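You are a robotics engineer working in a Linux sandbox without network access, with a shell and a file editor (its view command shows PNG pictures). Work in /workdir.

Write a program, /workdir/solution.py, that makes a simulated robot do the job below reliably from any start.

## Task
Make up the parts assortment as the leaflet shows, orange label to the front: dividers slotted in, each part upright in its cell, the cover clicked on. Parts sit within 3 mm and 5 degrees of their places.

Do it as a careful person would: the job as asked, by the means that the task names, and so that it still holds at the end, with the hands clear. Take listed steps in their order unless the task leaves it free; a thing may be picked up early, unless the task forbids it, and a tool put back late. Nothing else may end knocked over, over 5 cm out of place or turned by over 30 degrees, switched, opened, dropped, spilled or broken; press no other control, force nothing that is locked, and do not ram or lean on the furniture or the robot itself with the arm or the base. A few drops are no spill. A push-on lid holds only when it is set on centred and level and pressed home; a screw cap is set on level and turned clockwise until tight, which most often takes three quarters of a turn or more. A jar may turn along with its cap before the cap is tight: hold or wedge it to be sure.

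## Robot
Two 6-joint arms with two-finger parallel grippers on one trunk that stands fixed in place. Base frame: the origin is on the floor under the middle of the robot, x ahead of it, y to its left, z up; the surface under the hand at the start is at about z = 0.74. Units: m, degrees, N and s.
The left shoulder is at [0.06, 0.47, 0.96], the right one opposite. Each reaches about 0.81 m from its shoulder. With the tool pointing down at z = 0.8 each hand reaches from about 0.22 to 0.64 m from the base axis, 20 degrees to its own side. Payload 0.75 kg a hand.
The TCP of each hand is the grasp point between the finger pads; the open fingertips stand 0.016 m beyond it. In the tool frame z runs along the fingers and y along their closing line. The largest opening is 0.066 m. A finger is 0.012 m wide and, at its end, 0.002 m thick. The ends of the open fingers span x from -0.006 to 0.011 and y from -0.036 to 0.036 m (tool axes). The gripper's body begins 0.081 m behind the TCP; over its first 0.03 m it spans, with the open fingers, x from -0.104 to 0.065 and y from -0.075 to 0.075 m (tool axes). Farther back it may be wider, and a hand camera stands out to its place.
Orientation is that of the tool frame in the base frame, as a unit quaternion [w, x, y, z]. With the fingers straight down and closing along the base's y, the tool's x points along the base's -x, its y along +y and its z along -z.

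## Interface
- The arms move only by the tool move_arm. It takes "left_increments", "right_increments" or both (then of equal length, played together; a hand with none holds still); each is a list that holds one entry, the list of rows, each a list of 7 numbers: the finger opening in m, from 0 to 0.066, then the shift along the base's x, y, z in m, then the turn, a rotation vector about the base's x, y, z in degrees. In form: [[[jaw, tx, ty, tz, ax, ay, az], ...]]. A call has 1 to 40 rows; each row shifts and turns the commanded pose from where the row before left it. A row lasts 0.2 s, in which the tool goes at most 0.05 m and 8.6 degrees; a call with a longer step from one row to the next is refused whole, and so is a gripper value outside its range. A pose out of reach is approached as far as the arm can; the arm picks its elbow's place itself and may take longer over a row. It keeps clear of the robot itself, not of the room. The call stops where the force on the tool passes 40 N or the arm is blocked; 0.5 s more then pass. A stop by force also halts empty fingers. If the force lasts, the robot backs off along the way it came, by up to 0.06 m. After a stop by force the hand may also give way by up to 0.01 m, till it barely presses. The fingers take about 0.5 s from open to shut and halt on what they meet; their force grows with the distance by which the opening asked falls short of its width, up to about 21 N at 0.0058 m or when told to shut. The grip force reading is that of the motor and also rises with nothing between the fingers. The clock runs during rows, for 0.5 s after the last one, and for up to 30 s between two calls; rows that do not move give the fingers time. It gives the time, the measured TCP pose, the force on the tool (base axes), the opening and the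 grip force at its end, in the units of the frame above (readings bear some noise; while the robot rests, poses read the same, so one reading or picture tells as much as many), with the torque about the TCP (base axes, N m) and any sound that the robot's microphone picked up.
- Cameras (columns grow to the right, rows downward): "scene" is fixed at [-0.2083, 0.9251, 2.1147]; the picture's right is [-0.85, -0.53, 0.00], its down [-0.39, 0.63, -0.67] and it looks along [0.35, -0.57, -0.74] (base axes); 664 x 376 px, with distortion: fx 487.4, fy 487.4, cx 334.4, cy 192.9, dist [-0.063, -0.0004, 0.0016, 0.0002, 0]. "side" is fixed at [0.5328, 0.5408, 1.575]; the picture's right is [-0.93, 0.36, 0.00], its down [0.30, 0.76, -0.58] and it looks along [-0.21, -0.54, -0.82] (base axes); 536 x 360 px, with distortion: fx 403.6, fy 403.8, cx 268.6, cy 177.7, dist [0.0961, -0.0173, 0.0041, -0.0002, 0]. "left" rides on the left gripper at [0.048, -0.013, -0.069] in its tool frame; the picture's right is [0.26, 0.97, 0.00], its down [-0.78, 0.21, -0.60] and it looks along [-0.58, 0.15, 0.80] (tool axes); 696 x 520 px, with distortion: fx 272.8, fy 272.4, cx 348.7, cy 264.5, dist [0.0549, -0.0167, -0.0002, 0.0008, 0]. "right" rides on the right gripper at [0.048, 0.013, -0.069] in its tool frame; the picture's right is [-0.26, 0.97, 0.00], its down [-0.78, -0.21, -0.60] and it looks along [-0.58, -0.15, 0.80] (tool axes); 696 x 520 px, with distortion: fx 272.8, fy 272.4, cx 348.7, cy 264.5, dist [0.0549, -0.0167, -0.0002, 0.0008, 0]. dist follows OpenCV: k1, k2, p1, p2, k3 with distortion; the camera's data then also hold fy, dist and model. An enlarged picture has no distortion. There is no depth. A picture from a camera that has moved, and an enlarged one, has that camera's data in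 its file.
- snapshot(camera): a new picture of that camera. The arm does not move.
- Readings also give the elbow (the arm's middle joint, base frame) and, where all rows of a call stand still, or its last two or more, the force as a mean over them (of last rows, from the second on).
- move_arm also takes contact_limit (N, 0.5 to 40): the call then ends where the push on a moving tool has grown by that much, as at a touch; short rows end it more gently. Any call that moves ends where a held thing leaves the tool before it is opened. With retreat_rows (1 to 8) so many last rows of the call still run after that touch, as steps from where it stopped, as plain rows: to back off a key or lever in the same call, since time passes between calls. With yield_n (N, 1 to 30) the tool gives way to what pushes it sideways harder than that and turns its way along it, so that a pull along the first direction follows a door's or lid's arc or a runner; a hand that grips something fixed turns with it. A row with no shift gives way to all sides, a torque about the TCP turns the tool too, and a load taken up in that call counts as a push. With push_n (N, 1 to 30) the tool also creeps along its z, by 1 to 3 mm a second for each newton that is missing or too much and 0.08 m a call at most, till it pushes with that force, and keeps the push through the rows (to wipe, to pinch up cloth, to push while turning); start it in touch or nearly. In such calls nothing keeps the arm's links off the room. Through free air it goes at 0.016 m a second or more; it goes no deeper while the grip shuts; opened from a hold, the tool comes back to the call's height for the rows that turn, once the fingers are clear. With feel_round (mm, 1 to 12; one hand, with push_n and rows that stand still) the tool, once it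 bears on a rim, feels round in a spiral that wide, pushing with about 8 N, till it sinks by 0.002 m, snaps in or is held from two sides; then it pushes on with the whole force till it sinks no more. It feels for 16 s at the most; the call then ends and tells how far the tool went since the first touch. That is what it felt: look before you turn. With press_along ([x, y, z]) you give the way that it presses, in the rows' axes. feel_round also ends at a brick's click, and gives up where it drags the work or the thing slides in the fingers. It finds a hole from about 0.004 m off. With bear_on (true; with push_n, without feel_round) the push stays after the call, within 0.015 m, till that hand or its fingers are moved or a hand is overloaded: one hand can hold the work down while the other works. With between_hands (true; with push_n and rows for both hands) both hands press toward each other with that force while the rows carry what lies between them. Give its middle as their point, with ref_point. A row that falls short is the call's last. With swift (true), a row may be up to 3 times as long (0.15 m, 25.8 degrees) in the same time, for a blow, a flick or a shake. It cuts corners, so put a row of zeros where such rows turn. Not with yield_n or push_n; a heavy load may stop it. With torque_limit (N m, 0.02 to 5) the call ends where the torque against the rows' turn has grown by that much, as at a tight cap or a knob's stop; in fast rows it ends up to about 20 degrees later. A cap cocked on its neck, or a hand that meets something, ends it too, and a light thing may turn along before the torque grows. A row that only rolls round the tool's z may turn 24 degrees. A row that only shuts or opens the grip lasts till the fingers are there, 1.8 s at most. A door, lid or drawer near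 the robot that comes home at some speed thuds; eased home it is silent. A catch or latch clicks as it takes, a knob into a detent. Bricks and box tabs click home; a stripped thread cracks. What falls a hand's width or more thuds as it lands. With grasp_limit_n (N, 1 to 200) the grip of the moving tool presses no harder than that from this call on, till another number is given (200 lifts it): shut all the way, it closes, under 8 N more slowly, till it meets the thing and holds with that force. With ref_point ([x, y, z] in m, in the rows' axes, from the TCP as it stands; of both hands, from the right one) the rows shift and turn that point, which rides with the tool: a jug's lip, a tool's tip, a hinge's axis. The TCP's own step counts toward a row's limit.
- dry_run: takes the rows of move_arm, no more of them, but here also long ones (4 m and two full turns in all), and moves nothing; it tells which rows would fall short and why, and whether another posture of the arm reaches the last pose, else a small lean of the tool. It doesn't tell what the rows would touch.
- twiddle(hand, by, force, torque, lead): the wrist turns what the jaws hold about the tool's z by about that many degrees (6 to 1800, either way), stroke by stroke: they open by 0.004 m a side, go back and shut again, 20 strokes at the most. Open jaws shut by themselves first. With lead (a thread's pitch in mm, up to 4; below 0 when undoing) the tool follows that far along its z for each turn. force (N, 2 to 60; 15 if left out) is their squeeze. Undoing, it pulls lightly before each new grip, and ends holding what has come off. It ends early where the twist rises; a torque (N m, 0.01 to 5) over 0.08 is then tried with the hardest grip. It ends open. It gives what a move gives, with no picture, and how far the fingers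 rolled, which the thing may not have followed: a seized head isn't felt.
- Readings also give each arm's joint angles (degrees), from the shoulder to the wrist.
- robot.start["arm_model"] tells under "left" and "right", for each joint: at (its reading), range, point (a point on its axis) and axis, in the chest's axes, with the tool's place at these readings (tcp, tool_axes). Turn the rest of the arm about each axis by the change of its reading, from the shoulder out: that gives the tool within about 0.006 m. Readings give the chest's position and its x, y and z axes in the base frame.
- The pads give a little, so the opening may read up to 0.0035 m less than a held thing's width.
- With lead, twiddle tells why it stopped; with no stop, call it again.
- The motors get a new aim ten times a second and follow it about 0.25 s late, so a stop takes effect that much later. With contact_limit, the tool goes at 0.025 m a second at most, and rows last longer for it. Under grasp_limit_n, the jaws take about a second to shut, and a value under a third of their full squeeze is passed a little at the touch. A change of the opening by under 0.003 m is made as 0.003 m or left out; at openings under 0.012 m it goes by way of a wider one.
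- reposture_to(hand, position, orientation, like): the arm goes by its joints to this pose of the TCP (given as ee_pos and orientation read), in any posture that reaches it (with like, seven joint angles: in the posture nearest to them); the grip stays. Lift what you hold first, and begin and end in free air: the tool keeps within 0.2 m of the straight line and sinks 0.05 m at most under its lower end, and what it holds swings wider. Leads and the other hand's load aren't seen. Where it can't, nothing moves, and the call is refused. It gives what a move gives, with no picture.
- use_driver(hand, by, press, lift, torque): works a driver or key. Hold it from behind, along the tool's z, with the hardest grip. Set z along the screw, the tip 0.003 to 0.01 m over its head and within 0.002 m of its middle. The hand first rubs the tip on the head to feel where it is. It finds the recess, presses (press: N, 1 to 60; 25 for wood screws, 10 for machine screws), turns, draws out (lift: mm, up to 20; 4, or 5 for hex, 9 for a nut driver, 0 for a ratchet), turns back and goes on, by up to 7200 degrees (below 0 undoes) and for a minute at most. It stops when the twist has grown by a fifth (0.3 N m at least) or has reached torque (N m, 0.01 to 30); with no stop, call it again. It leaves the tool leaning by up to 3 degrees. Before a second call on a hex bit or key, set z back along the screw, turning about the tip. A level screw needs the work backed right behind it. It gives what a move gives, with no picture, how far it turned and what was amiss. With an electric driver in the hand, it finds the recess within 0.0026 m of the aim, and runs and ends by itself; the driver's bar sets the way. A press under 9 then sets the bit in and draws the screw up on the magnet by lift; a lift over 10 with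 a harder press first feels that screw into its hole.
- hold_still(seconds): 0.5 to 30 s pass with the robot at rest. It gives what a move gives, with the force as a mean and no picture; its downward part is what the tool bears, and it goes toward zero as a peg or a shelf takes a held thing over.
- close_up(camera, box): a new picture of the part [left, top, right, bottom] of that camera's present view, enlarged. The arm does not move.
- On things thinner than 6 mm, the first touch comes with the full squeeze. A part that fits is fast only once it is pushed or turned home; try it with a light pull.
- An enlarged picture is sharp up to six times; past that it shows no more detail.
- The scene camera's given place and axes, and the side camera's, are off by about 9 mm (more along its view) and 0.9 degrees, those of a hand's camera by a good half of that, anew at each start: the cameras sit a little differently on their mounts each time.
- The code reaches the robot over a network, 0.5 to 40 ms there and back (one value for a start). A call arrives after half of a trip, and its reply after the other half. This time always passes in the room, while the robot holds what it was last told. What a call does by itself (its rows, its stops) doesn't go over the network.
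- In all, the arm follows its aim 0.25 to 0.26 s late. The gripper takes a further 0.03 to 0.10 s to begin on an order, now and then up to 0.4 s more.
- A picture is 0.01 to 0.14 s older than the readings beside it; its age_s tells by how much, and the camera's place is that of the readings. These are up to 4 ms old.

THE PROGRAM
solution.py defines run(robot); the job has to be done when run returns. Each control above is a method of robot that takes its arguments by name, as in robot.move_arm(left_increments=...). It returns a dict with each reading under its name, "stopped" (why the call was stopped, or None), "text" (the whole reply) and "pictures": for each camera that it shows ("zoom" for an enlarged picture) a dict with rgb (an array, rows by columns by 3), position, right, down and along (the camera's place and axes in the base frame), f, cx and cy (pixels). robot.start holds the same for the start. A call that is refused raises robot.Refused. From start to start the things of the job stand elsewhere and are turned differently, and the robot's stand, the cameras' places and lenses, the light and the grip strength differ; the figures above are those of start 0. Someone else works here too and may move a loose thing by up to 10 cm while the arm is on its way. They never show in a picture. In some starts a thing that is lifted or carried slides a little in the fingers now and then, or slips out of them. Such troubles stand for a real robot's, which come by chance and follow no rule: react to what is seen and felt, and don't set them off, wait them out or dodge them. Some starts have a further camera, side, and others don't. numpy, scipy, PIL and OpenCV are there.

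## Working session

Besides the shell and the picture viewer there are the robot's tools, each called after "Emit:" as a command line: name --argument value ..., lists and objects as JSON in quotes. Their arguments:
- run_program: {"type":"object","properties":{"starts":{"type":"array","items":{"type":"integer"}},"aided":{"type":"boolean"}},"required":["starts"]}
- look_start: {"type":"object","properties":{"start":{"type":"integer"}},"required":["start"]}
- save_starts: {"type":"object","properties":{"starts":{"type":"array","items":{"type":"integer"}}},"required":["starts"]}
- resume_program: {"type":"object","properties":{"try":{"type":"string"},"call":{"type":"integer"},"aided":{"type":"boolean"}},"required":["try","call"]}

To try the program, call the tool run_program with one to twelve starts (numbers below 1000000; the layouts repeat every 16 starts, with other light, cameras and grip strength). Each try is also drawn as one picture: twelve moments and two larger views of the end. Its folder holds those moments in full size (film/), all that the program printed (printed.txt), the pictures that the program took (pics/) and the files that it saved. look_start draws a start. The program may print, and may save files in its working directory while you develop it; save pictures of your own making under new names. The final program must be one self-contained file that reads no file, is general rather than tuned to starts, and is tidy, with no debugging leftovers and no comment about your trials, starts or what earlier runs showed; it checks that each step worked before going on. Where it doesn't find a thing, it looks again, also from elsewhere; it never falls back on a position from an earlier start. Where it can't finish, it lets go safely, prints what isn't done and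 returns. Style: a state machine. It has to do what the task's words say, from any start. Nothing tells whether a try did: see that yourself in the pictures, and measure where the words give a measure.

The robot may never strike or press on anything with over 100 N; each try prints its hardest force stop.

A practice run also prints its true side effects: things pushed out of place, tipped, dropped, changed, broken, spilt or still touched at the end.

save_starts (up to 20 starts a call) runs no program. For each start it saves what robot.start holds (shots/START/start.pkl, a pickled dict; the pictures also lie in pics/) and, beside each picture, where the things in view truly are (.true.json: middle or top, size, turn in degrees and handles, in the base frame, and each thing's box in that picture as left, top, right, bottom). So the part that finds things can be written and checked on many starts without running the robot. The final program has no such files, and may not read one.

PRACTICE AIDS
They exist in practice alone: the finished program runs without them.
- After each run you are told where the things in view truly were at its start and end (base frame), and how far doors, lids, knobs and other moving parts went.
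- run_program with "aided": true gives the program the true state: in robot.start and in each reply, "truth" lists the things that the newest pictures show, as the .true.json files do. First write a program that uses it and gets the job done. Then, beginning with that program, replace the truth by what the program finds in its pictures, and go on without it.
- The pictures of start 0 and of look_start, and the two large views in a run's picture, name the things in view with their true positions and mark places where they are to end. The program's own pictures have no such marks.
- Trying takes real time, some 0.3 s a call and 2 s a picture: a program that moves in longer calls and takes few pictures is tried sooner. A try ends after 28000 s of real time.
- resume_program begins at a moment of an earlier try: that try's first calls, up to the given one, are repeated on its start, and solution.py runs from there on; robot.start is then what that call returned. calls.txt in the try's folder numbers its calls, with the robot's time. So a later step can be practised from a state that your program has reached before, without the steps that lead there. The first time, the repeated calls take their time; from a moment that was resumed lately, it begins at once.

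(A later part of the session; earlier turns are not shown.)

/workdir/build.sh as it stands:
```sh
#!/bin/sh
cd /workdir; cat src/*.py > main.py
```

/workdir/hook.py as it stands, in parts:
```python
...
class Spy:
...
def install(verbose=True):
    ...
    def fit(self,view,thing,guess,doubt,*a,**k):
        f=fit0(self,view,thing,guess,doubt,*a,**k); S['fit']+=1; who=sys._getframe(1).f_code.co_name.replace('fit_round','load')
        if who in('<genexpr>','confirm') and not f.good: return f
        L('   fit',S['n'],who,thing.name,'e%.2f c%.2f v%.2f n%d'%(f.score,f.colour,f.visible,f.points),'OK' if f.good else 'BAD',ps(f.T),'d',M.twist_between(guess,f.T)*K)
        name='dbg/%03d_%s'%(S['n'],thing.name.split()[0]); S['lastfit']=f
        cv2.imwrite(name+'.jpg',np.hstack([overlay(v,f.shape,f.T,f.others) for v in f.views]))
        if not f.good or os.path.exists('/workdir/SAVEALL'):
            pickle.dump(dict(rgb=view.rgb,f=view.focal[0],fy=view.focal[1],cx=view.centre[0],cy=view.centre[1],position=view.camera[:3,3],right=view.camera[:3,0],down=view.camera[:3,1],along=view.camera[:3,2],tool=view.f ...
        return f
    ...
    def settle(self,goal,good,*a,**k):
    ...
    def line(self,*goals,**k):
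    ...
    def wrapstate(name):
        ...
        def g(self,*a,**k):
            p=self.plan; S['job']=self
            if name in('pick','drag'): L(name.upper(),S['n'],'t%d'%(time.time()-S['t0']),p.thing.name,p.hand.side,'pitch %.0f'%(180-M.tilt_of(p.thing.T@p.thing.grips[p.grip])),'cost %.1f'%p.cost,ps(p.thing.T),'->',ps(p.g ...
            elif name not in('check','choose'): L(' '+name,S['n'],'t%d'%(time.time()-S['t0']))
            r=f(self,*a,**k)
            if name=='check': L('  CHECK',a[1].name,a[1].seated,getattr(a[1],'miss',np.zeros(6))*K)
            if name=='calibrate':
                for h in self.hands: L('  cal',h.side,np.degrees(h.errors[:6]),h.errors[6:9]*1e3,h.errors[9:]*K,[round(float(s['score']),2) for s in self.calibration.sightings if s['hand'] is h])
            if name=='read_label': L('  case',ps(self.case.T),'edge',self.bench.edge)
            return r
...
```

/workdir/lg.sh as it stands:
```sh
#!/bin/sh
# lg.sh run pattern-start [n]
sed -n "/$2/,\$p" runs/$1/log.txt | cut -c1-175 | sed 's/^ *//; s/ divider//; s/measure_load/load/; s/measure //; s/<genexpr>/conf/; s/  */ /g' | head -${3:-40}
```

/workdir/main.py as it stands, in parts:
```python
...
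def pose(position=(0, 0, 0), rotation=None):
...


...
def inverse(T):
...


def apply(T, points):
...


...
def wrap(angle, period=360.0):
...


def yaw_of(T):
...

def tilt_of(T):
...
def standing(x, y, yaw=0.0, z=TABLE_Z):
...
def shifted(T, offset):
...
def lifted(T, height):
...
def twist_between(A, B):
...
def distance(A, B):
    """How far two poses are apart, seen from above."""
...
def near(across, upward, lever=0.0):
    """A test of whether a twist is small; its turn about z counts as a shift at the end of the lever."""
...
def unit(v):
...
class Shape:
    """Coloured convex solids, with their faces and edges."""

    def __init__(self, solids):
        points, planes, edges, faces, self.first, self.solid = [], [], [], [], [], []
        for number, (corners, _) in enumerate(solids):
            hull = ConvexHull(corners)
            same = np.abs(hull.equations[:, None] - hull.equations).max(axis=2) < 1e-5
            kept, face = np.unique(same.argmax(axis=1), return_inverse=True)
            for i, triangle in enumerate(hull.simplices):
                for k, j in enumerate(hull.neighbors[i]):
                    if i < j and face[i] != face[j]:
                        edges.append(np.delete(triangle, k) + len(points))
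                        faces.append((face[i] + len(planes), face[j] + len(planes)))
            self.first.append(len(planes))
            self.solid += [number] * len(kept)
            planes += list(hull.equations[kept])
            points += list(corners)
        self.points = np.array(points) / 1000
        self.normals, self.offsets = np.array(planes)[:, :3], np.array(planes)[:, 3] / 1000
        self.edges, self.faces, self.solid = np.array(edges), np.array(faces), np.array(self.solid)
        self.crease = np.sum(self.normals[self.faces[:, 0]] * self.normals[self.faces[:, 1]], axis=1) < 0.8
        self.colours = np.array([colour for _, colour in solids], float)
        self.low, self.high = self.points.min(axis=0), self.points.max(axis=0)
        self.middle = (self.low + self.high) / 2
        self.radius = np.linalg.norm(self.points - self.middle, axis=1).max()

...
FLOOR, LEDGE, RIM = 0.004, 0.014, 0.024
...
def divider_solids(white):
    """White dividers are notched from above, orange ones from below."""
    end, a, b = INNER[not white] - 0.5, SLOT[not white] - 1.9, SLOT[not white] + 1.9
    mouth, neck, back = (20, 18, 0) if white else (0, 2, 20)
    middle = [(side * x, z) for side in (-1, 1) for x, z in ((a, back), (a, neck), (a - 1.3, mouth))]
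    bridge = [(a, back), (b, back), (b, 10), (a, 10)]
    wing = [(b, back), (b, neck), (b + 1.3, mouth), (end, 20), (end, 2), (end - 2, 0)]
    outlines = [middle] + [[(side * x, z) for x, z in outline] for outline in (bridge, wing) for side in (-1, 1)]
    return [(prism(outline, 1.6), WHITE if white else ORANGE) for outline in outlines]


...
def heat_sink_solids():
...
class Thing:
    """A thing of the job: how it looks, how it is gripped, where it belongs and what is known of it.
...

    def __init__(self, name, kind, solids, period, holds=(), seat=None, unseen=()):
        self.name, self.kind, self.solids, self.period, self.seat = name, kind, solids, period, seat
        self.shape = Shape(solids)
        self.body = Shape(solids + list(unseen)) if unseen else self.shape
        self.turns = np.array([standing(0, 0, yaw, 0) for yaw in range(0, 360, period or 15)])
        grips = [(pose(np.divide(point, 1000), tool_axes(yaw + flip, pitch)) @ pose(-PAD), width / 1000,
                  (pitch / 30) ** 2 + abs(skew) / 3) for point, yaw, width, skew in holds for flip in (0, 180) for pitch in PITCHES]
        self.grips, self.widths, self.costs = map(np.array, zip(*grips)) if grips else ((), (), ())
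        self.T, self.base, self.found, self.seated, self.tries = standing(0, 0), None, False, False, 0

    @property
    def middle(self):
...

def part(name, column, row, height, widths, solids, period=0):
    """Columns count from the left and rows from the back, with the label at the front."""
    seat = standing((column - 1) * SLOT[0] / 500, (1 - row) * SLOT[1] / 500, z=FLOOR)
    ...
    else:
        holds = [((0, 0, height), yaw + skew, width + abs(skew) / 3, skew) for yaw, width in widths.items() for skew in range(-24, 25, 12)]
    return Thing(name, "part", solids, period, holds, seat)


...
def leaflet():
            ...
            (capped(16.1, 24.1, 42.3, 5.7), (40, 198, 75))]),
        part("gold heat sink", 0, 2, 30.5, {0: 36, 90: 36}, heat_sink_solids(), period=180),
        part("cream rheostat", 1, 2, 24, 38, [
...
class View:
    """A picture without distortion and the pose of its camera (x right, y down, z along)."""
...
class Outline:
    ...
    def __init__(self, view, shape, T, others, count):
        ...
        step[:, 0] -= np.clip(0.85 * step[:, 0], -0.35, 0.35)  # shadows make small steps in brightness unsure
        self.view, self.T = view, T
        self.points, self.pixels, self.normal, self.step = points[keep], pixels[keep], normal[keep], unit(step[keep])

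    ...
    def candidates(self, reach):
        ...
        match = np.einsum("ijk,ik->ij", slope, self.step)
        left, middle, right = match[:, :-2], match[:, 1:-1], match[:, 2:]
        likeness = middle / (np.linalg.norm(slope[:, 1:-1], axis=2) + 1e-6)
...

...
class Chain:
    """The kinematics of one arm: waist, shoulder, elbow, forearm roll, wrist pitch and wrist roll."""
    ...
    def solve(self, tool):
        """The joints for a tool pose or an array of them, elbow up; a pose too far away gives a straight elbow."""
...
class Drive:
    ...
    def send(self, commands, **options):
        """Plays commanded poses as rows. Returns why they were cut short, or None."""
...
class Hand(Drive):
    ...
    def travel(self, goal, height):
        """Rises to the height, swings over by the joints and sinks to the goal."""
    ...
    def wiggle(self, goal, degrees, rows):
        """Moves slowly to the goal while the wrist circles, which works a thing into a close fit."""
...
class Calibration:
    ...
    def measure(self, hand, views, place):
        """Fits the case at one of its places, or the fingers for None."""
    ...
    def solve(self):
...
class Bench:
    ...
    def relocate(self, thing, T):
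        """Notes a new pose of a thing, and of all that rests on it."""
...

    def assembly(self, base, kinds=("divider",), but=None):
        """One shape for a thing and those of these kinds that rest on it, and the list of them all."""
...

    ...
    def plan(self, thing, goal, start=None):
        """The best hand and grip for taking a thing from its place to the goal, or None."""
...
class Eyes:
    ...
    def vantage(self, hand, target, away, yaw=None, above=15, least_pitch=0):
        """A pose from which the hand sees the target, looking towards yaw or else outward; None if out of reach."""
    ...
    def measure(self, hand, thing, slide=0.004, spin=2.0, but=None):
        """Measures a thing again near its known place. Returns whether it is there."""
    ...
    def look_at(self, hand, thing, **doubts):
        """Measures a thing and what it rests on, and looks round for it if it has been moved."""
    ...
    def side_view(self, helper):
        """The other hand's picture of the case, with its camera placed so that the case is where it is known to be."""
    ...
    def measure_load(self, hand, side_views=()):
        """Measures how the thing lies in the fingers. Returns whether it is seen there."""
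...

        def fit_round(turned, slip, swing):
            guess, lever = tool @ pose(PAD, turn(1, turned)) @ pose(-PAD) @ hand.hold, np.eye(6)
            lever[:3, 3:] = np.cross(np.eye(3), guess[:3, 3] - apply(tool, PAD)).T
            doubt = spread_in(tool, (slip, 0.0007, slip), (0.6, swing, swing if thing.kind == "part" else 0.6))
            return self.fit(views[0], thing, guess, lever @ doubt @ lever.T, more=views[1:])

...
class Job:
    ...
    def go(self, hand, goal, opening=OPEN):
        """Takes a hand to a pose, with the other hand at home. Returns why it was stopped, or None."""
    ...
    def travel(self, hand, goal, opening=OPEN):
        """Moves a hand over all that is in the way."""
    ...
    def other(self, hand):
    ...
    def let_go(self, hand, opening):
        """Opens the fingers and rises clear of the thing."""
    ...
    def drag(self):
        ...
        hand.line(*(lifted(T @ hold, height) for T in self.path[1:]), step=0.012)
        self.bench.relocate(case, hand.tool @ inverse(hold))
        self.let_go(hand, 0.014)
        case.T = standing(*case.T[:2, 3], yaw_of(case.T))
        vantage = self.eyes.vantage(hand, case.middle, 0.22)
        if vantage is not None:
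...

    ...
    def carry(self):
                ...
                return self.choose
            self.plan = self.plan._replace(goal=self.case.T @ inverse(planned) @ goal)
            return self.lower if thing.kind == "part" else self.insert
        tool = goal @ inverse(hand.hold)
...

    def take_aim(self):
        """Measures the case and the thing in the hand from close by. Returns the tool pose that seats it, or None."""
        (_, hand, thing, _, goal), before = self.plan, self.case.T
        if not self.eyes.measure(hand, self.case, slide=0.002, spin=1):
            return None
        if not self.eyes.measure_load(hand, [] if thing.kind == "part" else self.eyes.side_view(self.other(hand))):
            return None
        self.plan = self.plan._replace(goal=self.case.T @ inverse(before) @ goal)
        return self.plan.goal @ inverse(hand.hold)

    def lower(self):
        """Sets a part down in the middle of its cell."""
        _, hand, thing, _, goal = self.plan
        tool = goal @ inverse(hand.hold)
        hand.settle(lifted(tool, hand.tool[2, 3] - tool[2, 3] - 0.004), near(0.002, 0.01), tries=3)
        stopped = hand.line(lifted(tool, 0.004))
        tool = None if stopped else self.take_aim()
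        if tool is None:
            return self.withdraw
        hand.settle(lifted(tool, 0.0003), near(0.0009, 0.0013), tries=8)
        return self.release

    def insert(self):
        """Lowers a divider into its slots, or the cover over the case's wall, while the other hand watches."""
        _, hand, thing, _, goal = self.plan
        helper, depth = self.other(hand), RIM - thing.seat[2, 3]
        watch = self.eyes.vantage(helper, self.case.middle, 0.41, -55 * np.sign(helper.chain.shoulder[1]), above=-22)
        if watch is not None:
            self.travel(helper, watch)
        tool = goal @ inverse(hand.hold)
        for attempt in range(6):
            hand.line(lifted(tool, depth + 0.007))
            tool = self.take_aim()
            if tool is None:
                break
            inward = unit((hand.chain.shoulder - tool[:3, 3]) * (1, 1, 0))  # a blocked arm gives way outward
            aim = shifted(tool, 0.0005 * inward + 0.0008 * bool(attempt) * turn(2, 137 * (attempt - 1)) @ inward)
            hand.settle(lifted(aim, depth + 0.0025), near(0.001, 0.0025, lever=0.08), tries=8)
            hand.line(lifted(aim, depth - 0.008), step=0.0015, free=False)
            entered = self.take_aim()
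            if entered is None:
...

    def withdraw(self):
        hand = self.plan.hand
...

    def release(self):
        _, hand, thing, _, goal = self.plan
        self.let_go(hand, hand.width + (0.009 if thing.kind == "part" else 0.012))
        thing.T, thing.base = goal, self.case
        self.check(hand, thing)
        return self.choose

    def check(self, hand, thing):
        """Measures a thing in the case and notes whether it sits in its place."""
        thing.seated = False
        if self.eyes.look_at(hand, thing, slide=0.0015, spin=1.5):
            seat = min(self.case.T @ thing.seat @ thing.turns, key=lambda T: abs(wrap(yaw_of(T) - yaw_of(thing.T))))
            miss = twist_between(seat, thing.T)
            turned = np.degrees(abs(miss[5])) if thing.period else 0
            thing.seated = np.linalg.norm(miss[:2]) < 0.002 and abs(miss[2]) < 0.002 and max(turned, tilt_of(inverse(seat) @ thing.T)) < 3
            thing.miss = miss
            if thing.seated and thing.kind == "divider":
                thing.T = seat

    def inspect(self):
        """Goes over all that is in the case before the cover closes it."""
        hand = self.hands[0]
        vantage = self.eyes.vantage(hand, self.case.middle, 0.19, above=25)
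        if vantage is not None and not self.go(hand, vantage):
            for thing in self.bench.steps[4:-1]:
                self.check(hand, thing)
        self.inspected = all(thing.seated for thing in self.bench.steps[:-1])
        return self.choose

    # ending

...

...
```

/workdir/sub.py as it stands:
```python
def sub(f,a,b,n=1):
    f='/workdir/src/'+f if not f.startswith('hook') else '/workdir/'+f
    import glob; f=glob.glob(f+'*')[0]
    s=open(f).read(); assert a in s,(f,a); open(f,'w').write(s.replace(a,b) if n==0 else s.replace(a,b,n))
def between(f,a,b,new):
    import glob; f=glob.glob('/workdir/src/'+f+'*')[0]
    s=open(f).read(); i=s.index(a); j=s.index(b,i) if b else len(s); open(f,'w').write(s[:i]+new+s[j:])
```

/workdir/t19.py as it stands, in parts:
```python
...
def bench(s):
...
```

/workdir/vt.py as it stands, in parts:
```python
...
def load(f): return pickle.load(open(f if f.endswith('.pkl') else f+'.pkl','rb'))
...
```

View /workdir/my/m.png

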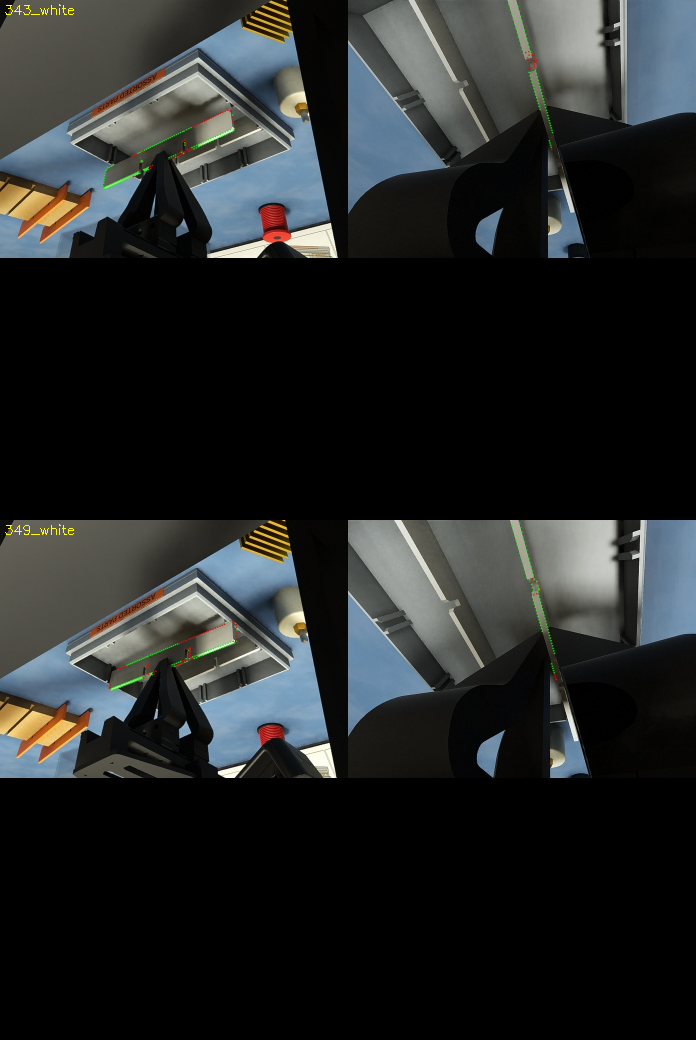

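```bash
cd /workdir; python3 -c "
import cv2,numpy as np
o=[]
for n in (343,349):
    im=cv2.imread('runs/024_start3/dbg/%d_white.jpg'%n); print(im.shape)
    a=cv2.resize(im[190:400,190:500],None,fx=2.4,fy=2.4,interpolation=cv2.INTER_CUBIC); b=cv2.resize(im[40:250,696+260:696+480],None,fx=2.4,fy=2.4,interpolation=cv2.INTER_CUBIC)
    o.append(np.hstack([a,b]))
cv2.imwrite('my/m.png',np.vstack(o))"
```

```text
(517, 1392, 3)
(517, 1392, 3)
```

View /workdir/my/m.png

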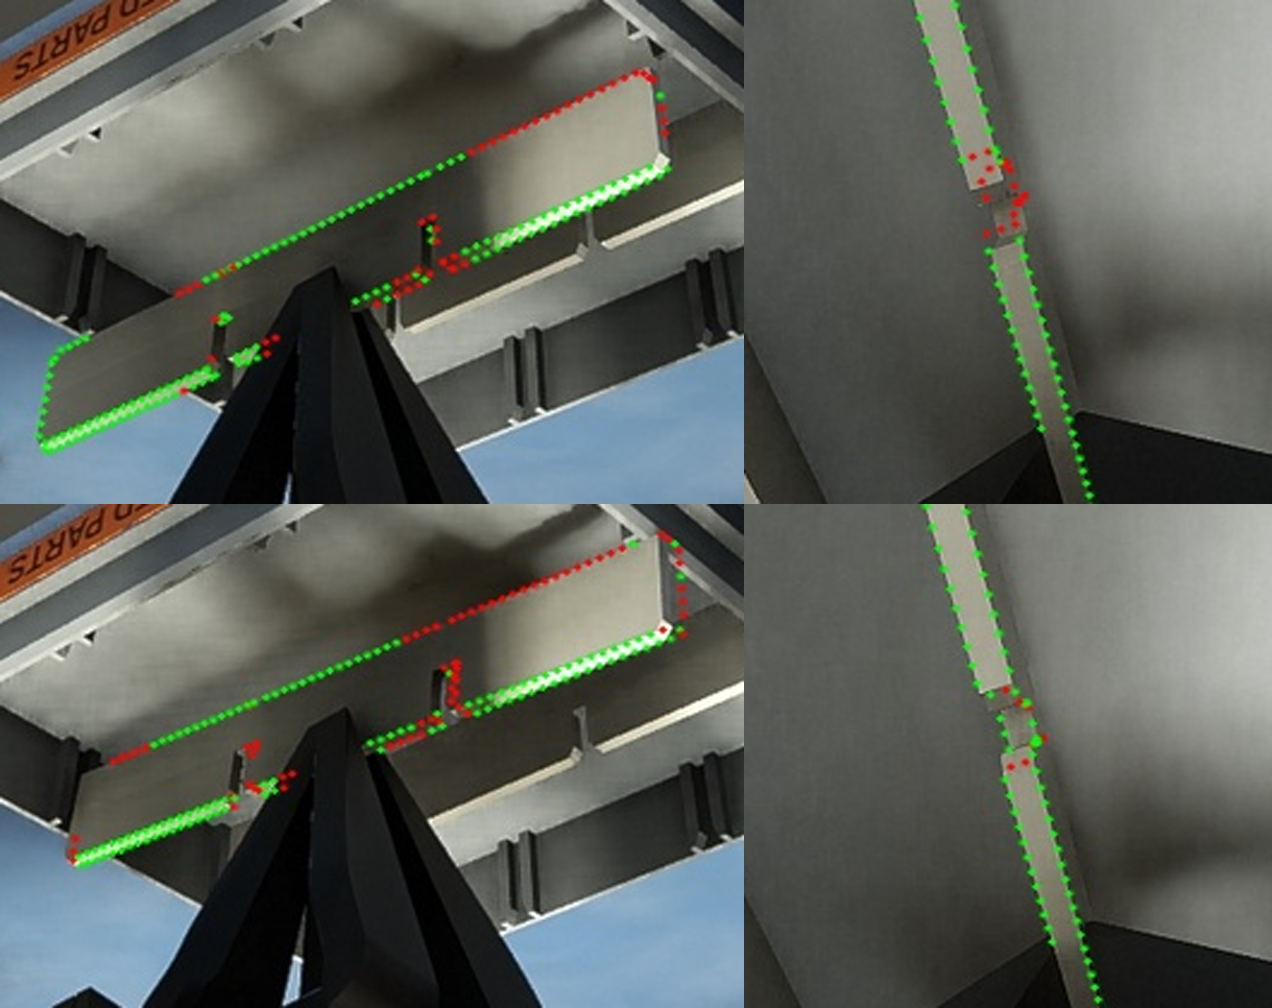

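```bash
cd /workdir; sed -n '/PICK 319/,$p' runs/024_start3/log.txt | sed 's/  */ /g; s/ divider//' | cut -c1-140 | sed -n '1,11p'; sed -n '/PICK 319/,$p' runs/024_start3/log.txt | grep -E 'withdraw|carry|PICK|CHECK|lost'; grep ' cal ' runs/024_start3/log.txt; sed -n '1,/PICK 319/p' runs/024_start3/log.txt | grep 'measure case' | tail -2
```

```text
PICK 319 t351 white right pitch 1 cost 1.8 (316.0 -272.0 4.1 y-76.1 t0.6) -> (311.1 -3.2 4.1 y-90.2 t0.4)
 fit 321 measure stand e0.89 c0.52 v0.73 n271 OK (333.1 -268.6 0.3 y-76.6 t0.4) d [ 1.11 -0.58 0.3 0.14 0.33 -0.47]
 fit 322 measure white e0.88 c0.55 v0.50 n196 OK (317.1 -272.3 4.5 y-76.6 t0.2) d [ 0.02 0.13 0.15 -0.25 -0.17 0. ]
 fit 324 measure white e0.86 c0.45 v0.44 n207 OK (317.5 -272.1 4.7 y-76.6 t0.3) d [ 0.36 0.15 0.13 -0.15 -0.08 -0.05]
 settle 324 True [-0.6 0.0 0.0|-0.5]
 jaw 325 0.0 -> 1.8 moved [0.43 0.33 0.31]
 settle 326 True [0.0 0.0 35.0|0.0] [-0.4 -0.5 -1.9|0.2]
 carry 326 t358
 fit 328 measure case e0.82 c0.57 v0.46 n303 OK (336.5 -2.7 -0.7 y-90.3 t1.7) d [-0.11 0.6 -0.73 0.26 -1.69 -0.06]
 fit 331 measure case e0.84 c0.54 v0.38 n271 OK (335.8 -2.5 -0.6 y-90.4 t1.8) d [-0.66 0.22 -0.61 0.16 -1.78 -0.13]
 fit 332 side_view case e0.76 c0.55 v0.82 n527 OK (336.8 0.2 -0.4 y-90.2 t0.7) d [ 1. 2.64 0.24 -0.32 1.11 0.23]
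PICK 319 t351 white divider right pitch 1 cost 1.8 (316.0 -272.0 4.1 y-76.1 t0.6) -> (311.1 -3.2 4.1 y-90.2 t0.4)
 carry 326 t358
 withdraw 415 t476
 carry 416 t477
  CHECK white divider True [ 1.46  0.53 -0.04  0.2   0.25  0.18]
PICK 438 t509 orange divider right pitch 0 cost 1.9 (349.2 -264.7 4.2 y-76.6 t0.4) -> (336.0 -34.9 4.5 y-179.7 t0.8)
 carry 450 t522
  cal left [ 0.08 -0.11 -0.13 -1.9   1.24  2.04] [ 3.97  1.16 -0.27] [-0.08  0.69 -2.16 -0.19  0.01  0.02] [0.99, 0.87, 0.89, 0.85, 0.9, 0.91, 0.9]
  cal right [ 0.57  0.28  0.21 -3.04  0.44  1.4 ] [-3.97 -1.16  1.09] [-6.9  -3.51  1.78  0.38 -0.05  0.47] [0.92, 0.99, 0.91, 0.93, 0.92, 0.84, 0.85, 0.92]
   fit 309 measure case e0.80 c0.68 v0.27 n300 OK (349.9 -29.2 0.7 y-97.0 t0.1) d [-0.23 -0.15  0.66  0.1   0.03  0.07]
   fit 319 measure case e0.82 c0.76 v0.93 n499 OK (336.6 -3.3 0.2 y-90.2 t0.4) d [ 0.21 -0.08  0.19  0.21 -0.28 -0.13]
```

```bash
cd /workdir; ls runs/024_start3/pics | sed -n '150,153p'; grep -E 'PICK' runs/024_start3/log.txt | cut -c1-130; cat > t24.py <<'E'
from vt import *
import json
ch=Chain((0.06,-0.47,0.96)); st=pickle.load(open('shots/3/start.pkl','rb')); w,x,y,z=st['right_orientation']
mount=inverse(pose(st['right_ee_pos'],Rotation.from_quat([x,y,z,w]).as_matrix()))@View(st['pictures']['right']).camera
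last=None
for f in sorted(glob.glob('runs/024_start3/pics/*right.json')):
    d=json.load(open(f))
    if 'position' not in d: print(d.keys()); break
    j=ch.solve(pose(d['position'],Rotation.from_matrix(np.array([d['right'],d['down'],d['along']]).T).as_matrix())@inverse(mount))
    if last is None or abs(j-last).max()>8: print(f[-16:],j.round(0))
    last=j
E
python3 t24.py | tail -22
```

```text
148_right.png
149_zoom.json
149_zoom.png
150_zoom.json
PICK 64 t70 white divider right pitch 0 cost 2.0 (285.9 -280.6 4.2 y-76.2 t0.1) -> (383.9 -19.6 4.0 y-93.6 t0.3)
PICK 319 t351 white divider right pitch 1 cost 1.8 (316.0 -272.0 4.1 y-76.1 t0.6) -> (311.1 -3.2 4.1 y-90.2 t0.4)
PICK 438 t509 orange divider right pitch 0 cost 1.9 (349.2 -264.7 4.2 y-76.6 t0.4) -> (336.0 -34.9 4.5 y-179.7 t0.8)
s/000_right.json [52. 19. 72.  0. 91. 52.]
s/006_right.json [58. 15. 81.  0. 83. 33.]
s/010_right.json [53. 29. 67.  3. 83.  2.]
s/012_right.json [55. 42. 53.  3. 85. 54.]
s/015_right.json [51. 45. 60.  3. 74. 25.]
s/017_right.json [50. 45. 61.  3. 73. -1.]
s/019_right.json [ 49.  41.  64.   3.  74. -27.]
s/022_right.json [ 46.  34.  63.   3.  82. -55.]
s/057_right.json [58. 16. 80.  3. 84. 32.]
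s/069_right.json [ 72.  31.  79. -13.  66.  82.]
s/073_right.json [40. 47. 68.  3. 65. 44.]
s/075_right.json [52. 32. 67.  3. 81.  1.]
s/079_right.json [ 39.  12. 130.   3.  36. -66.]
s/087_right.json [ 53.  53.  55.   4.  72. -34.]
s/354_right.json [60. 34. 71.  3. 73. -1.]
s/357_right.json [ 37.  16. 124.   4.  39. -69.]
s/364_right.json [ 61.  46.  67.   3.  66. -29.]
s/388_right.json [ 63.  52.  57.  -2.  77. -26.]
s/460_right.json [ 56.  32.  96.  25.  29. 127.]
s/483_right.json [ 34.  20. 116.   3.  42. -70.]
s/494_right.json [57. 43. 73.  2. 63. 56.]
```

```bash
cd /workdir; grep CHECK runs/024_start3/log.txt; python3 mont.py my/m.png 2 1.0 runs/024_start3/dbg/{341,342}_case.jpg
```

```text
  CHECK white divider True [-0.28  0.1   0.33 -0.19  0.01  0.03]
  CHECK white divider True [ 1.46  0.53 -0.04  0.2   0.25  0.18]
```

View /workdir/my/m.png

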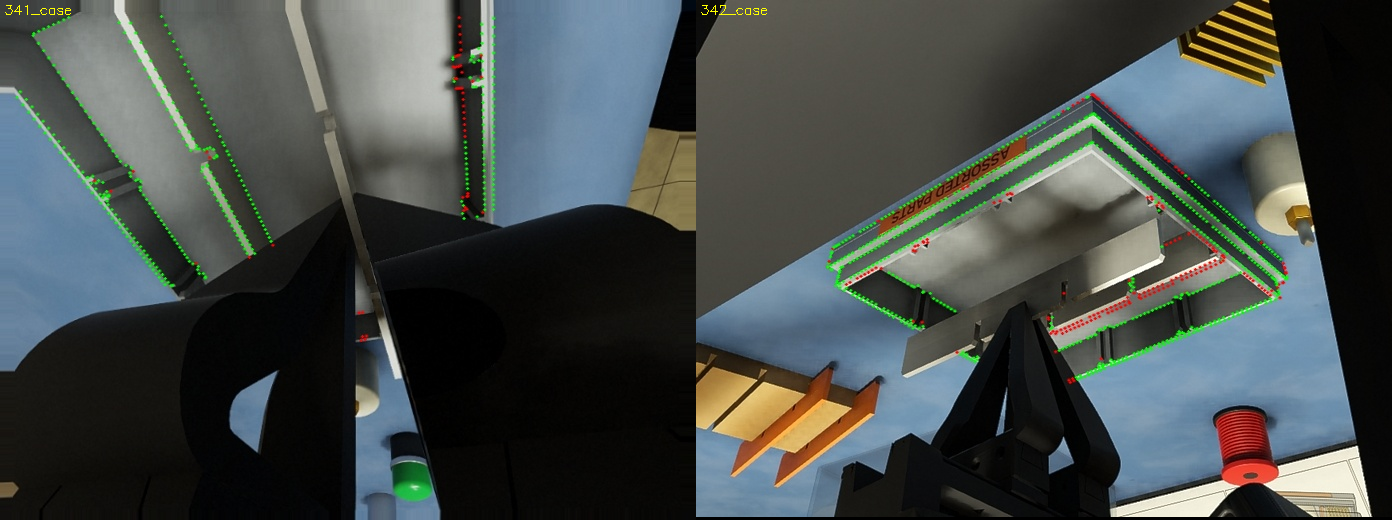

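```bash
cd /workdir; ls runs/024_start3/dbg | awk -F_ '$1>305 && $1<335 || $1>430 && $1<460' | tr '\n' ' '; python3 -c "
import cv2,numpy as np
o=[]
for n in ('342_case','455_case'):
    im=cv2.imread('runs/024_start3/dbg/%s.jpg'%n)
    if im is None: continue
    o.append(cv2.resize(im[170:400,300:600],None,fx=2.3,fy=2.3,interpolation=cv2.INTER_CUBIC))
cv2.imwrite('my/m.png',np.hstack(o))"
```

```text
307_case.jpg 309_case.jpg 319_case.jpg 321_stand.jpg 322_white.jpg 324_white.jpg 328_case.jpg 331_case.jpg 332_case.jpg 333_white.jpg 431_case.jpg 432_white.jpg 437_case.jpg 438_white.jpg 441_stand.jpg 442_orange.jpg 444_orange.jpg 452_case.jpg 455_case.jpg 456_case.jpg 457_orange.jpg 
```

View /workdir/my/m.png

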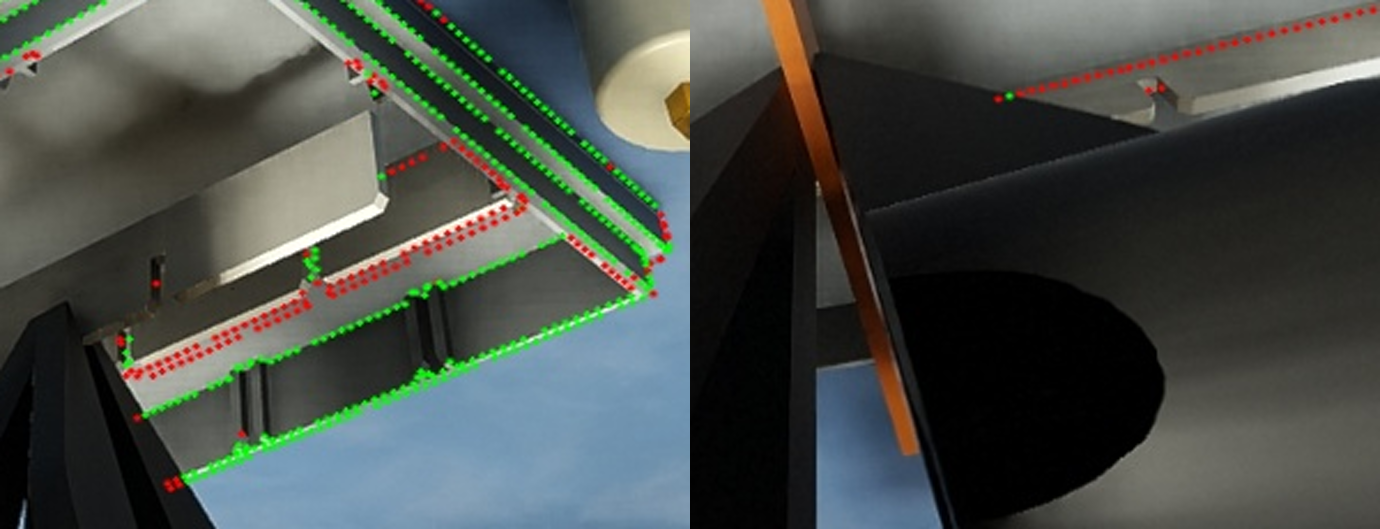

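```bash
cd /workdir; sh lg.sh 023_start8 'PICK 578' 46 | sed 's/gold heat sink//; s/fit_round/load/' | awk '$3!="load" || (++n%2==0)' | cut -c1-150
```

```text
PICK 578 t588  left pitch 1 cost 3.6 (289.2 53.8 3.1 y89.8 t1.2) -> (290.7 48.5 3.5 y89.3 t0.3)
fit 580 case e0.80 c0.53 v0.35 n339 OK (342.6 -5.1 0.2 y-90.6 t0.2) d [ 1.57 2.02 0.21 -0.14 -0.16 0.18]
fit 581  e0.88 c0.55 v1.00 n1044 OK (291.4 50.5 3.5 y89.7 t0.2) d [ 0.78 -5.18 -0.01 0.25 -0.98 -0.23]
fit 583  e0.91 c0.48 v1.00 n1006 OK (291.6 50.8 3.4 y89.7 t0.1) d [ 0.2 0.27 -0.17 0.12 -0.07 -0.07]
settle 585 True [-2.0 0.3 -1.0|-0.0] [-1.1 -1.6 0.4|-0.0] [-1.2 -0.7 0.4|-0.1]
jaw 586 0.0 -> 34.9 moved [-0.49 -0.09 0.1 ]
settle 587 True [0.0 0.0 35.0|0.0] [1.4 -1.3 3.4|0.1]
fit 588 load  e0.85 c0.43 v1.00 n982 OK (289.1 53.6 35.0 y89.7 t0.4) d [-0.9 0.57 0.01 -0.45 0.22 0.18]
carry 588 t597
fit 590 load  e0.65 c0.33 v0.98 n962 OK (288.2 51.2 64.5 y-90.3 t0.7) d [-0.79 2.12 -0.08 -0.12 -0.47 0.18]
fit 591 case e0.88 c0.64 v0.18 n418 OK (341.8 -3.7 -0.0 y-90.7 t0.4) d [-0.79 1.46 -0.03 0.22 -0.35 -0.13]
lower 591 t603
settle 593 True [2.1 -1.7 -4.0|-0.5] [1.9 -1.9 0.5|0.5] [1.2 0.4 -0.4|0.4]
fit 595 case e0.88 c0.57 v0.10 n301 OK (341.5 -3.8 0.0 y-90.6 t0.3) d [-0.33 -0.16 0.03 0.03 -0.27 0.06]
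fit 596 load  e0.63 c0.38 v0.99 n960 OK (292.1 45.6 8.4 y-91.3 t0.3) d [ 0.05 -0.25 0.21 -0.02 0.31 -0.04]
settle 600 True [-2.3 3.9 -4.8|0.5] [-0.3 1.9 -1.1|-0.1] [-1.1 0.5 -0.3|0.1] [1.0 -0.5 -0.2|-0.3] [-0.0 0.4 -0.1|-0.4]
release 600 t611
jaw 602 43.9 -> 43.8 moved [ 0.79 -0.21 0.01]
fit 604 case e0.88 c0.63 v0.15 n441 OK (341.4 -3.5 -0.0 y-90.6 t0.4) d [-0.1 0.33 -0.04 0.37 -0.24 -0.01]
fit 605  e0.85 c0.51 v1.00 n1026 OK (289.9 49.1 3.4 y-90.7 t0.4) d [ 0.29 -1.01 -0.22 -0.44 -0.23 0.14]
CHECK  False [-1.1 -2.89 -0.69 -0.05 -0.06 -0.04]
PICK 605 t615  left pitch 0 cost 3.6 (289.9 49.1 3.4 y-90.7 t0.4) -> (291.0 52.0 4.1 y-90.6 t0.4)
fit 607 case e0.80 c0.53 v0.36 n356 OK (342.8 -5.4 0.3 y-90.6 t0.3) d [ 1.38 -1.91 0.27 -0.21 -0.16 0.05]
fit 608  e0.89 c0.55 v0.99 n1034 OK (292.0 47.9 3.5 y-90.5 t0.5) d [ 0.83 0.64 0.2 -0.24 0.02 0.09]
fit 610  e0.91 c0.46 v1.00 n1008 OK (291.8 48.3 3.6 y-90.7 t0.5) d [-0.21 0.43 0.11 0.04 0. -0.12]
settle 610 True [0.1 0.3 0.3|-0.1]
jaw 611 0.0 -> 34.9 moved [0.5 0.29 0. ]
settle 612 True [0.0 0.0 35.0|0.0] [1.1 -1.4 -0.3|0.1]
fit 613 load  e0.84 c0.42 v1.00 n1006 OK (291.2 50.1 38.7 y-90.7 t0.2) d [ 0.7 0.19 -0.24 -0.17 -0.1 0.03]
carry 613 t624
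fit 615 load  e0.77 c0.36 v1.00 n1014 OK (291.5 54.8 62.3 y-90.5 t1.0) d [ 0.15 0.05 0.03 0.11 -0.06 -0.09]
fit 616 case e0.85 c0.61 v0.37 n252 OK (342.8 -5.3 -0.2 y-90.6 t0.1) d [ 0.02 0.11 -0.21 0.08 -0.1 0.03]
lower 616 t629
settle 617 True [-0.5 -2.5 -4.0|-0.1] [-1.0 0.8 -0.1|-0.3]
fit 619 case e0.83 c0.59 v0.24 n205 OK (342.7 -5.4 0.2 y-90.6 t0.5) d [-0.04 -0.05 0.25 -0.44 -0.33 -0.02]
fit 620 load  e0.91 c0.43 v1.00 n1014 OK (292.5 49.7 9.6 y-90.4 t0.2) d [ 0.08 -0.19 0.18 -0.13 -0. 0. ]
settle 624 True [-1.7 2.4 -5.6|-0.2] [-3.0 1.5 -1.0|0.1] [-0.3 1.7 -0.9|-0.1] [1.8 0.3 0.6|0.1] [-0.4 0.6 0.2|-0.2]
release 624 t636
jaw 626 43.9 -> 43.8 moved [ 0.5 -0.01 0.01]
fit 628 case e0.85 c0.57 v0.37 n317 OK (342.7 -5.3 0.1 y-90.5 t0.2) d [-0.01 0.02 0.06 0.03 -0.16 0.05]
```

```bash
cd /workdir; python3 mont.py my/m.png 3 0.7 runs/023_start8/dbg/{588,590,596}_gold.jpg
```

```text
(no output)
```

View /workdir/my/m.png

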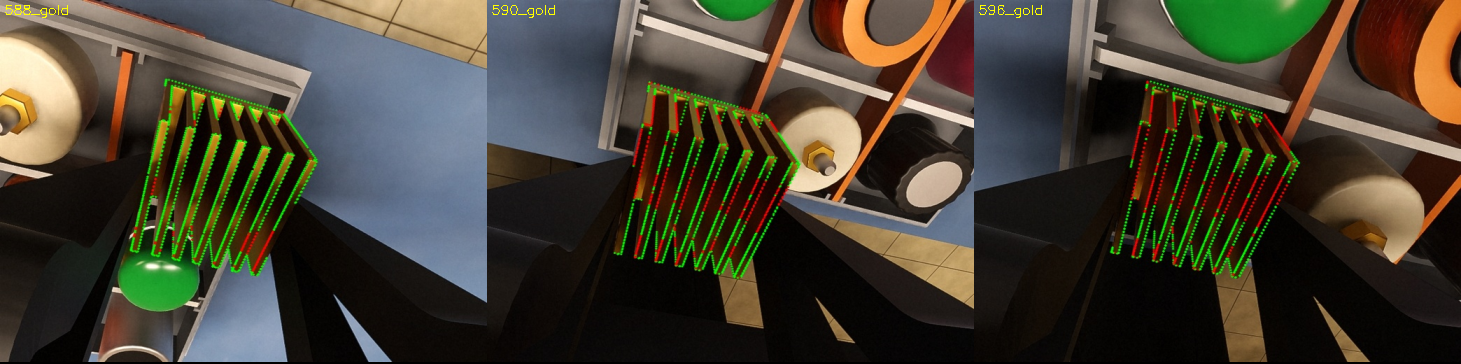

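```bash
cd /workdir; cat > e.py <<'E'
from sub import *
sub('10','''    """Coloured convex solids, with their faces and edges."""

    def __init__(self, solids):
''','''    """Coloured convex solids, with their faces and edges. Any face of a shiny shape may be the brighter one."""

    def __init__(self, solids, shiny=False):
''')
sub('10','''        self.low, self.high = self.points.min''','''        self.shiny = shiny
        self.low, self.high = self.points.min''')
sub('20','seat=None, unseen=()):','seat=None, unseen=(), shiny=False):')
sub('20','self.shape = Shape(solids)','self.shape = Shape(solids, shiny)')
sub('20','widths, solids, period=0):','widths, solids, period=0, shiny=False):')
sub('20','return Thing(name, "part", solids, period, holds, seat)','return Thing(name, "part", solids, period, holds, seat, shiny=shiny)')
sub('20','heat_sink_solids(), period=180)','heat_sink_solids(), period=180, shiny=True)')
sub('20','(end, 20), (end, 2)','(end - 2, 20), (end, 18), (end, 2)')
sub('30','self.view, self.T = view, T','self.view, self.T, self.two_way = view, T, shape.shiny & (owner[:, keep] == 0).all(axis=0)')
sub('30','''        left, middle, right = match''','''        match[self.two_way] = np.abs(match[self.two_way])
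        left, middle, right = match''')
sub('70','(slip, 0.0007, slip)','(slip, 0.0004, slip)')
sub('80','        case.T = standing(*case.T[:2, 3], yaw_of(case.T))\n','')
sub('80','''        self.bench.relocate(case, hand.tool @ inverse(hold))
''','''        reached = hand.tool @ inverse(hold)
        self.bench.relocate(case, standing(*reached[:2, 3], yaw_of(reached)))
''')
sub('60','''    def assembly(self''','''    def seat(self, thing, like):
        """The thing's place in the case, turned as much like this pose as it may be."""
        return min(self.case.T @ thing.seat @ thing.turns, key=lambda T: abs(wrap(yaw_of(T) - yaw_of(like))))

    def assembly(self''')
sub('80','''            self.plan = self.plan._replace(goal=self.case.T @ inverse(planned) @ goal)
''','''            self.plan = self.plan._replace(goal=self.bench.seat(thing, goal))
''')
between('80','    def take_aim(self):','    def withdraw(self):','''    def take_aim(self):
        """Measures the case and the thing in the hand from close by. Returns the tool pose that seats it, or None."""
        _, hand, thing, _, goal = self.plan
        if not self.eyes.measure(hand, self.case, slide=0.002, spin=1):
            return None
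        if thing.kind == "part":
            self.eyes.measure_load(hand)
        elif not self.eyes.measure_load(hand, self.eyes.side_view(self.other(hand))):
            return None
        self.plan = self.plan._replace(goal=self.bench.seat(thing, goal))
        return self.plan.goal @ inverse(hand.hold)

    def lower(self):
        """Sets a part down in the middle of its cell."""
        _, hand, thing, _, goal = self.plan
        planned = goal @ inverse(hand.hold)
        hand.settle(lifted(planned, hand.tool[2, 3] - planned[2, 3] - 0.004), near(0.002, 0.01), tries=3)
        tool = None if hand.line(lifted(planned, 0.004)) else self.take_aim()
        if tool is None or distance(tool, planned) > 0.006:
            return self.withdraw
        hand.settle(lifted(tool, 0.0003), near(0.0009, 0.0013), tries=8)
        return self.release

    def insert(self):
        """Lowers a divider into its slots, or the cover over the case's wall, while the other hand watches."""
        _, hand, thing, _, goal = self.plan
        helper, depth = self.other(hand), RIM - thing.seat[2, 3]
        watch = self.eyes.vantage(helper, self.case.middle, 0.41, -55 * np.sign(helper.chain.shoulder[1]), above=-22)
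        if watch is not None:
            self.travel(helper, watch)
        tool = goal @ inverse(hand.hold)
        offset = 0.0005 * unit((hand.chain.shoulder - tool[:3, 3]) * (1, 1, 0))  # a blocked arm gives way outward
        for across in (0, 0, 0.0008, -0.0008, 0.0004, -0.0004):
            hand.line(lifted(tool, depth + 0.008))
            tool = self.take_aim()
            if tool is None:
                break
            aim = shifted(tool, offset + across * goal[:3, 1])
            hand.settle(lifted(aim, depth + 0.0035), near(0.0012, 0.003, lever=0.08), tries=8)
            hand.wiggle(lifted(aim, depth - 0.008), 0.45, rows=14)
            tool = self.take_aim()
            if tool is None:
                break
            if self.stands_over(thing) < depth - 0.003:
                hand.line(lifted(tool, -0.004), free=False)
                if thing.kind == "cover":
                    hand.send([hand.command] * 8, push_n=22, press_along=[0, 0, -1])
                if hand.tool[2, 3] < tool[2, 3] + 0.002:
                    return self.release
            downhill = (thing.T[:3, 2] - self.case.T[:3, 2]) * (1, 1, 0)
            offset += 0.0007 * unit(downhill) * (np.linalg.norm(downhill) > 0.025) * (1 if thing.kind == "divider" else -1)
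        return self.withdraw

    def stands_over(self, thing):
        """How far the highest end of a thing is above its planned place."""
        return np.max(apply(thing.T, thing.body.points)[:, 2] - apply(self.plan.goal, thing.body.points)[:, 2])

''')
between('80','    def release(self):','    # ending','''    def release(self):
        _, hand, thing, _, goal = self.plan
        self.let_go(hand, hand.width + (0.009 if thing.kind == "part" else 0.012))
        thing.T, thing.base, thing.viewpoint = goal, self.case, (hand, inverse(goal) @ hand.tool)
        self.check(hand, thing, 0.002)
        return self.choose

    def check(self, hand, thing, tolerance):
        """Measures a thing in the case and notes whether it sits in its place."""
        thing.seated = False
        if self.eyes.look_at(hand, thing, slide=0.0015, spin=1.5):
            seat = self.bench.seat(thing, thing.T)
            turned = abs(wrap(yaw_of(seat) - yaw_of(thing.T))) if thing.period else 0
            thing.seated = near(tolerance, 0.0025)(twist_between(seat, thing.T)) and max(turned, tilt_of(inverse(seat) @ thing.T)) < 3.2
            if thing.seated and thing.kind == "divider":
                thing.T = seat
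        return thing.seated

    def inspect(self):
        """Goes over all parts once more before the cover closes them in."""
        for thing in self.bench.steps:
            if thing.kind == "part" and thing.found and self.case.found:
                hand, viewpoint = thing.viewpoint
                self.go(hand, lifted(thing.T @ viewpoint, 0.01))
                self.check(hand, thing, 0.0023)
        self.inspected = all(thing.seated for thing in self.bench.steps[:-1])
        return self.choose

''')
sub('20','''        self.T, self.base, self.found, self.seated, self.tries = standing(0, 0), None, False, False, 0
''','''        self.T, self.base, self.found, self.seated, self.tries = standing(0, 0), None, False, False, 0
        self.viewpoint = None  # the hand that checked it in its place, and that hand's pose in the thing's frame
''')
sub('hook.py',"getattr(a[1],'miss',np.zeros(6))*K)","(M.twist_between(self.bench.seat(a[1],a[1].T),a[1].T)*K).round(1))")
sub('hook.py',"if who in('<genexpr>','confirm') and not f.good: return f","if who in('<genexpr>','confirm') and not f.good and (thing.kind!='cover' or f.score<0.4): return f")
E
python3 e.py; sh build.sh; python3 -c "import main"; grep cover runs/023_start3/log.txt | head -5| cut -c1-130; grep -h 'genexpr> cover' runs/02[13]*/log.txt | cut -c1-100 | head
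```

```text
   fit 52 <genexpr> cover e0.56 c0.60 v1.00 n83 OK (635.3 75.1 2.8 y18.4 t0.1) d [23.26  9.1   2.84  0.06 -0.05  3.38]
   fit 70 <genexpr> cover e0.63 c0.63 v1.00 n160 OK (527.5 -257.0 -2.0 y83.4 t0.2) d [ 5.48  4.   -1.96  0.09 -0.13 -6.59]
   fit 76 <genexpr> cover e0.63 c0.68 v1.00 n155 OK (526.8 -258.1 -1.4 y83.4 t0.3) d [ 1.81 -0.06 -1.38 -0.08 -0.26 -6.61]
   fit 83 <genexpr> cover e0.59 c0.79 v0.96 n87 OK (528.2 -258.5 0.1 y83.7 t0.2) d [  6.18 -27.48   0.11   0.21  -0.06 -21.28]
   fit 113 <genexpr> cover e0.69 c0.70 v1.00 n80 OK (525.6 -257.8 -1.9 y83.5 t0.1) d [ 3.58  3.24 -1.94 -0.1   0.03 -6.49]
   fit 38 <genexpr> cover e0.56 c0.52 v1.00 n21 OK (604.9 126.2 4.5 y-4.3 t0.4) d [ 19.92 -14.81   4
   fit 73 <genexpr> cover e0.61 c0.66 v1.00 n80 OK (637.9 156.3 1.3 y-1.3 t0.1) d [13.88  0.29  1.3 
   fit 74 <genexpr> cover e0.57 c0.60 v1.00 n53 OK (714.9 152.6 -4.3 y-2.3 t0.4) d [ 3.9  -3.35 -4.2
   fit 75 <genexpr> cover e0.56 c0.61 v1.00 n65 OK (662.5 154.9 -1.0 y-1.6 t0.2) d [-15.54  -4.06  -
   fit 80 <genexpr> cover e0.61 c0.65 v1.00 n17 OK (419.3 -383.9 0.9 y1.1 t0.1) d [-9.73  0.15  0.88
   fit 85 <genexpr> cover e0.77 c0.96 v1.00 n63 OK (484.7 -305.5 0.2 y94.4 t0.1) d [-1.29 -2.45  0.2
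   fit 41 <genexpr> cover e0.58 c0.52 v1.00 n121 OK (608.0 74.3 1.3 y86.0 t0.1) d [22.98 -0.66  1.33
   fit 53 <genexpr> cover e0.75 c0.65 v0.95 n72 OK (448.1 -302.7 10.6 y173.7 t0.7) d [ 7.12 -5.7  10
   fit 71 <genexpr> cover e0.95 c0.63 v1.00 n143 OK (525.0 -257.7 -1.1 y83.1 t0.3) d [ 3.    3.25 -1
   fit 76 <genexpr> cover e0.64 c0.68 v0.94 n98 OK (503.6 -172.3 3.0 y6.2 t0.3) d [-18.41   7.66   3
```

```bash
cd /workdir; python3 mont.py my/m.png 3 0.75 runs/023_start3/dbg/{070,113}_cover.jpg runs/021_start3/dbg/071_cover.jpg runs/021_start2/dbg/085_cover.jpg $(ls runs/021_start9/dbg/*cover.jpg | tail -1) $(ls runs/021_start8/dbg/*cover.jpg | tail -1)
```

```text
(no output)
```

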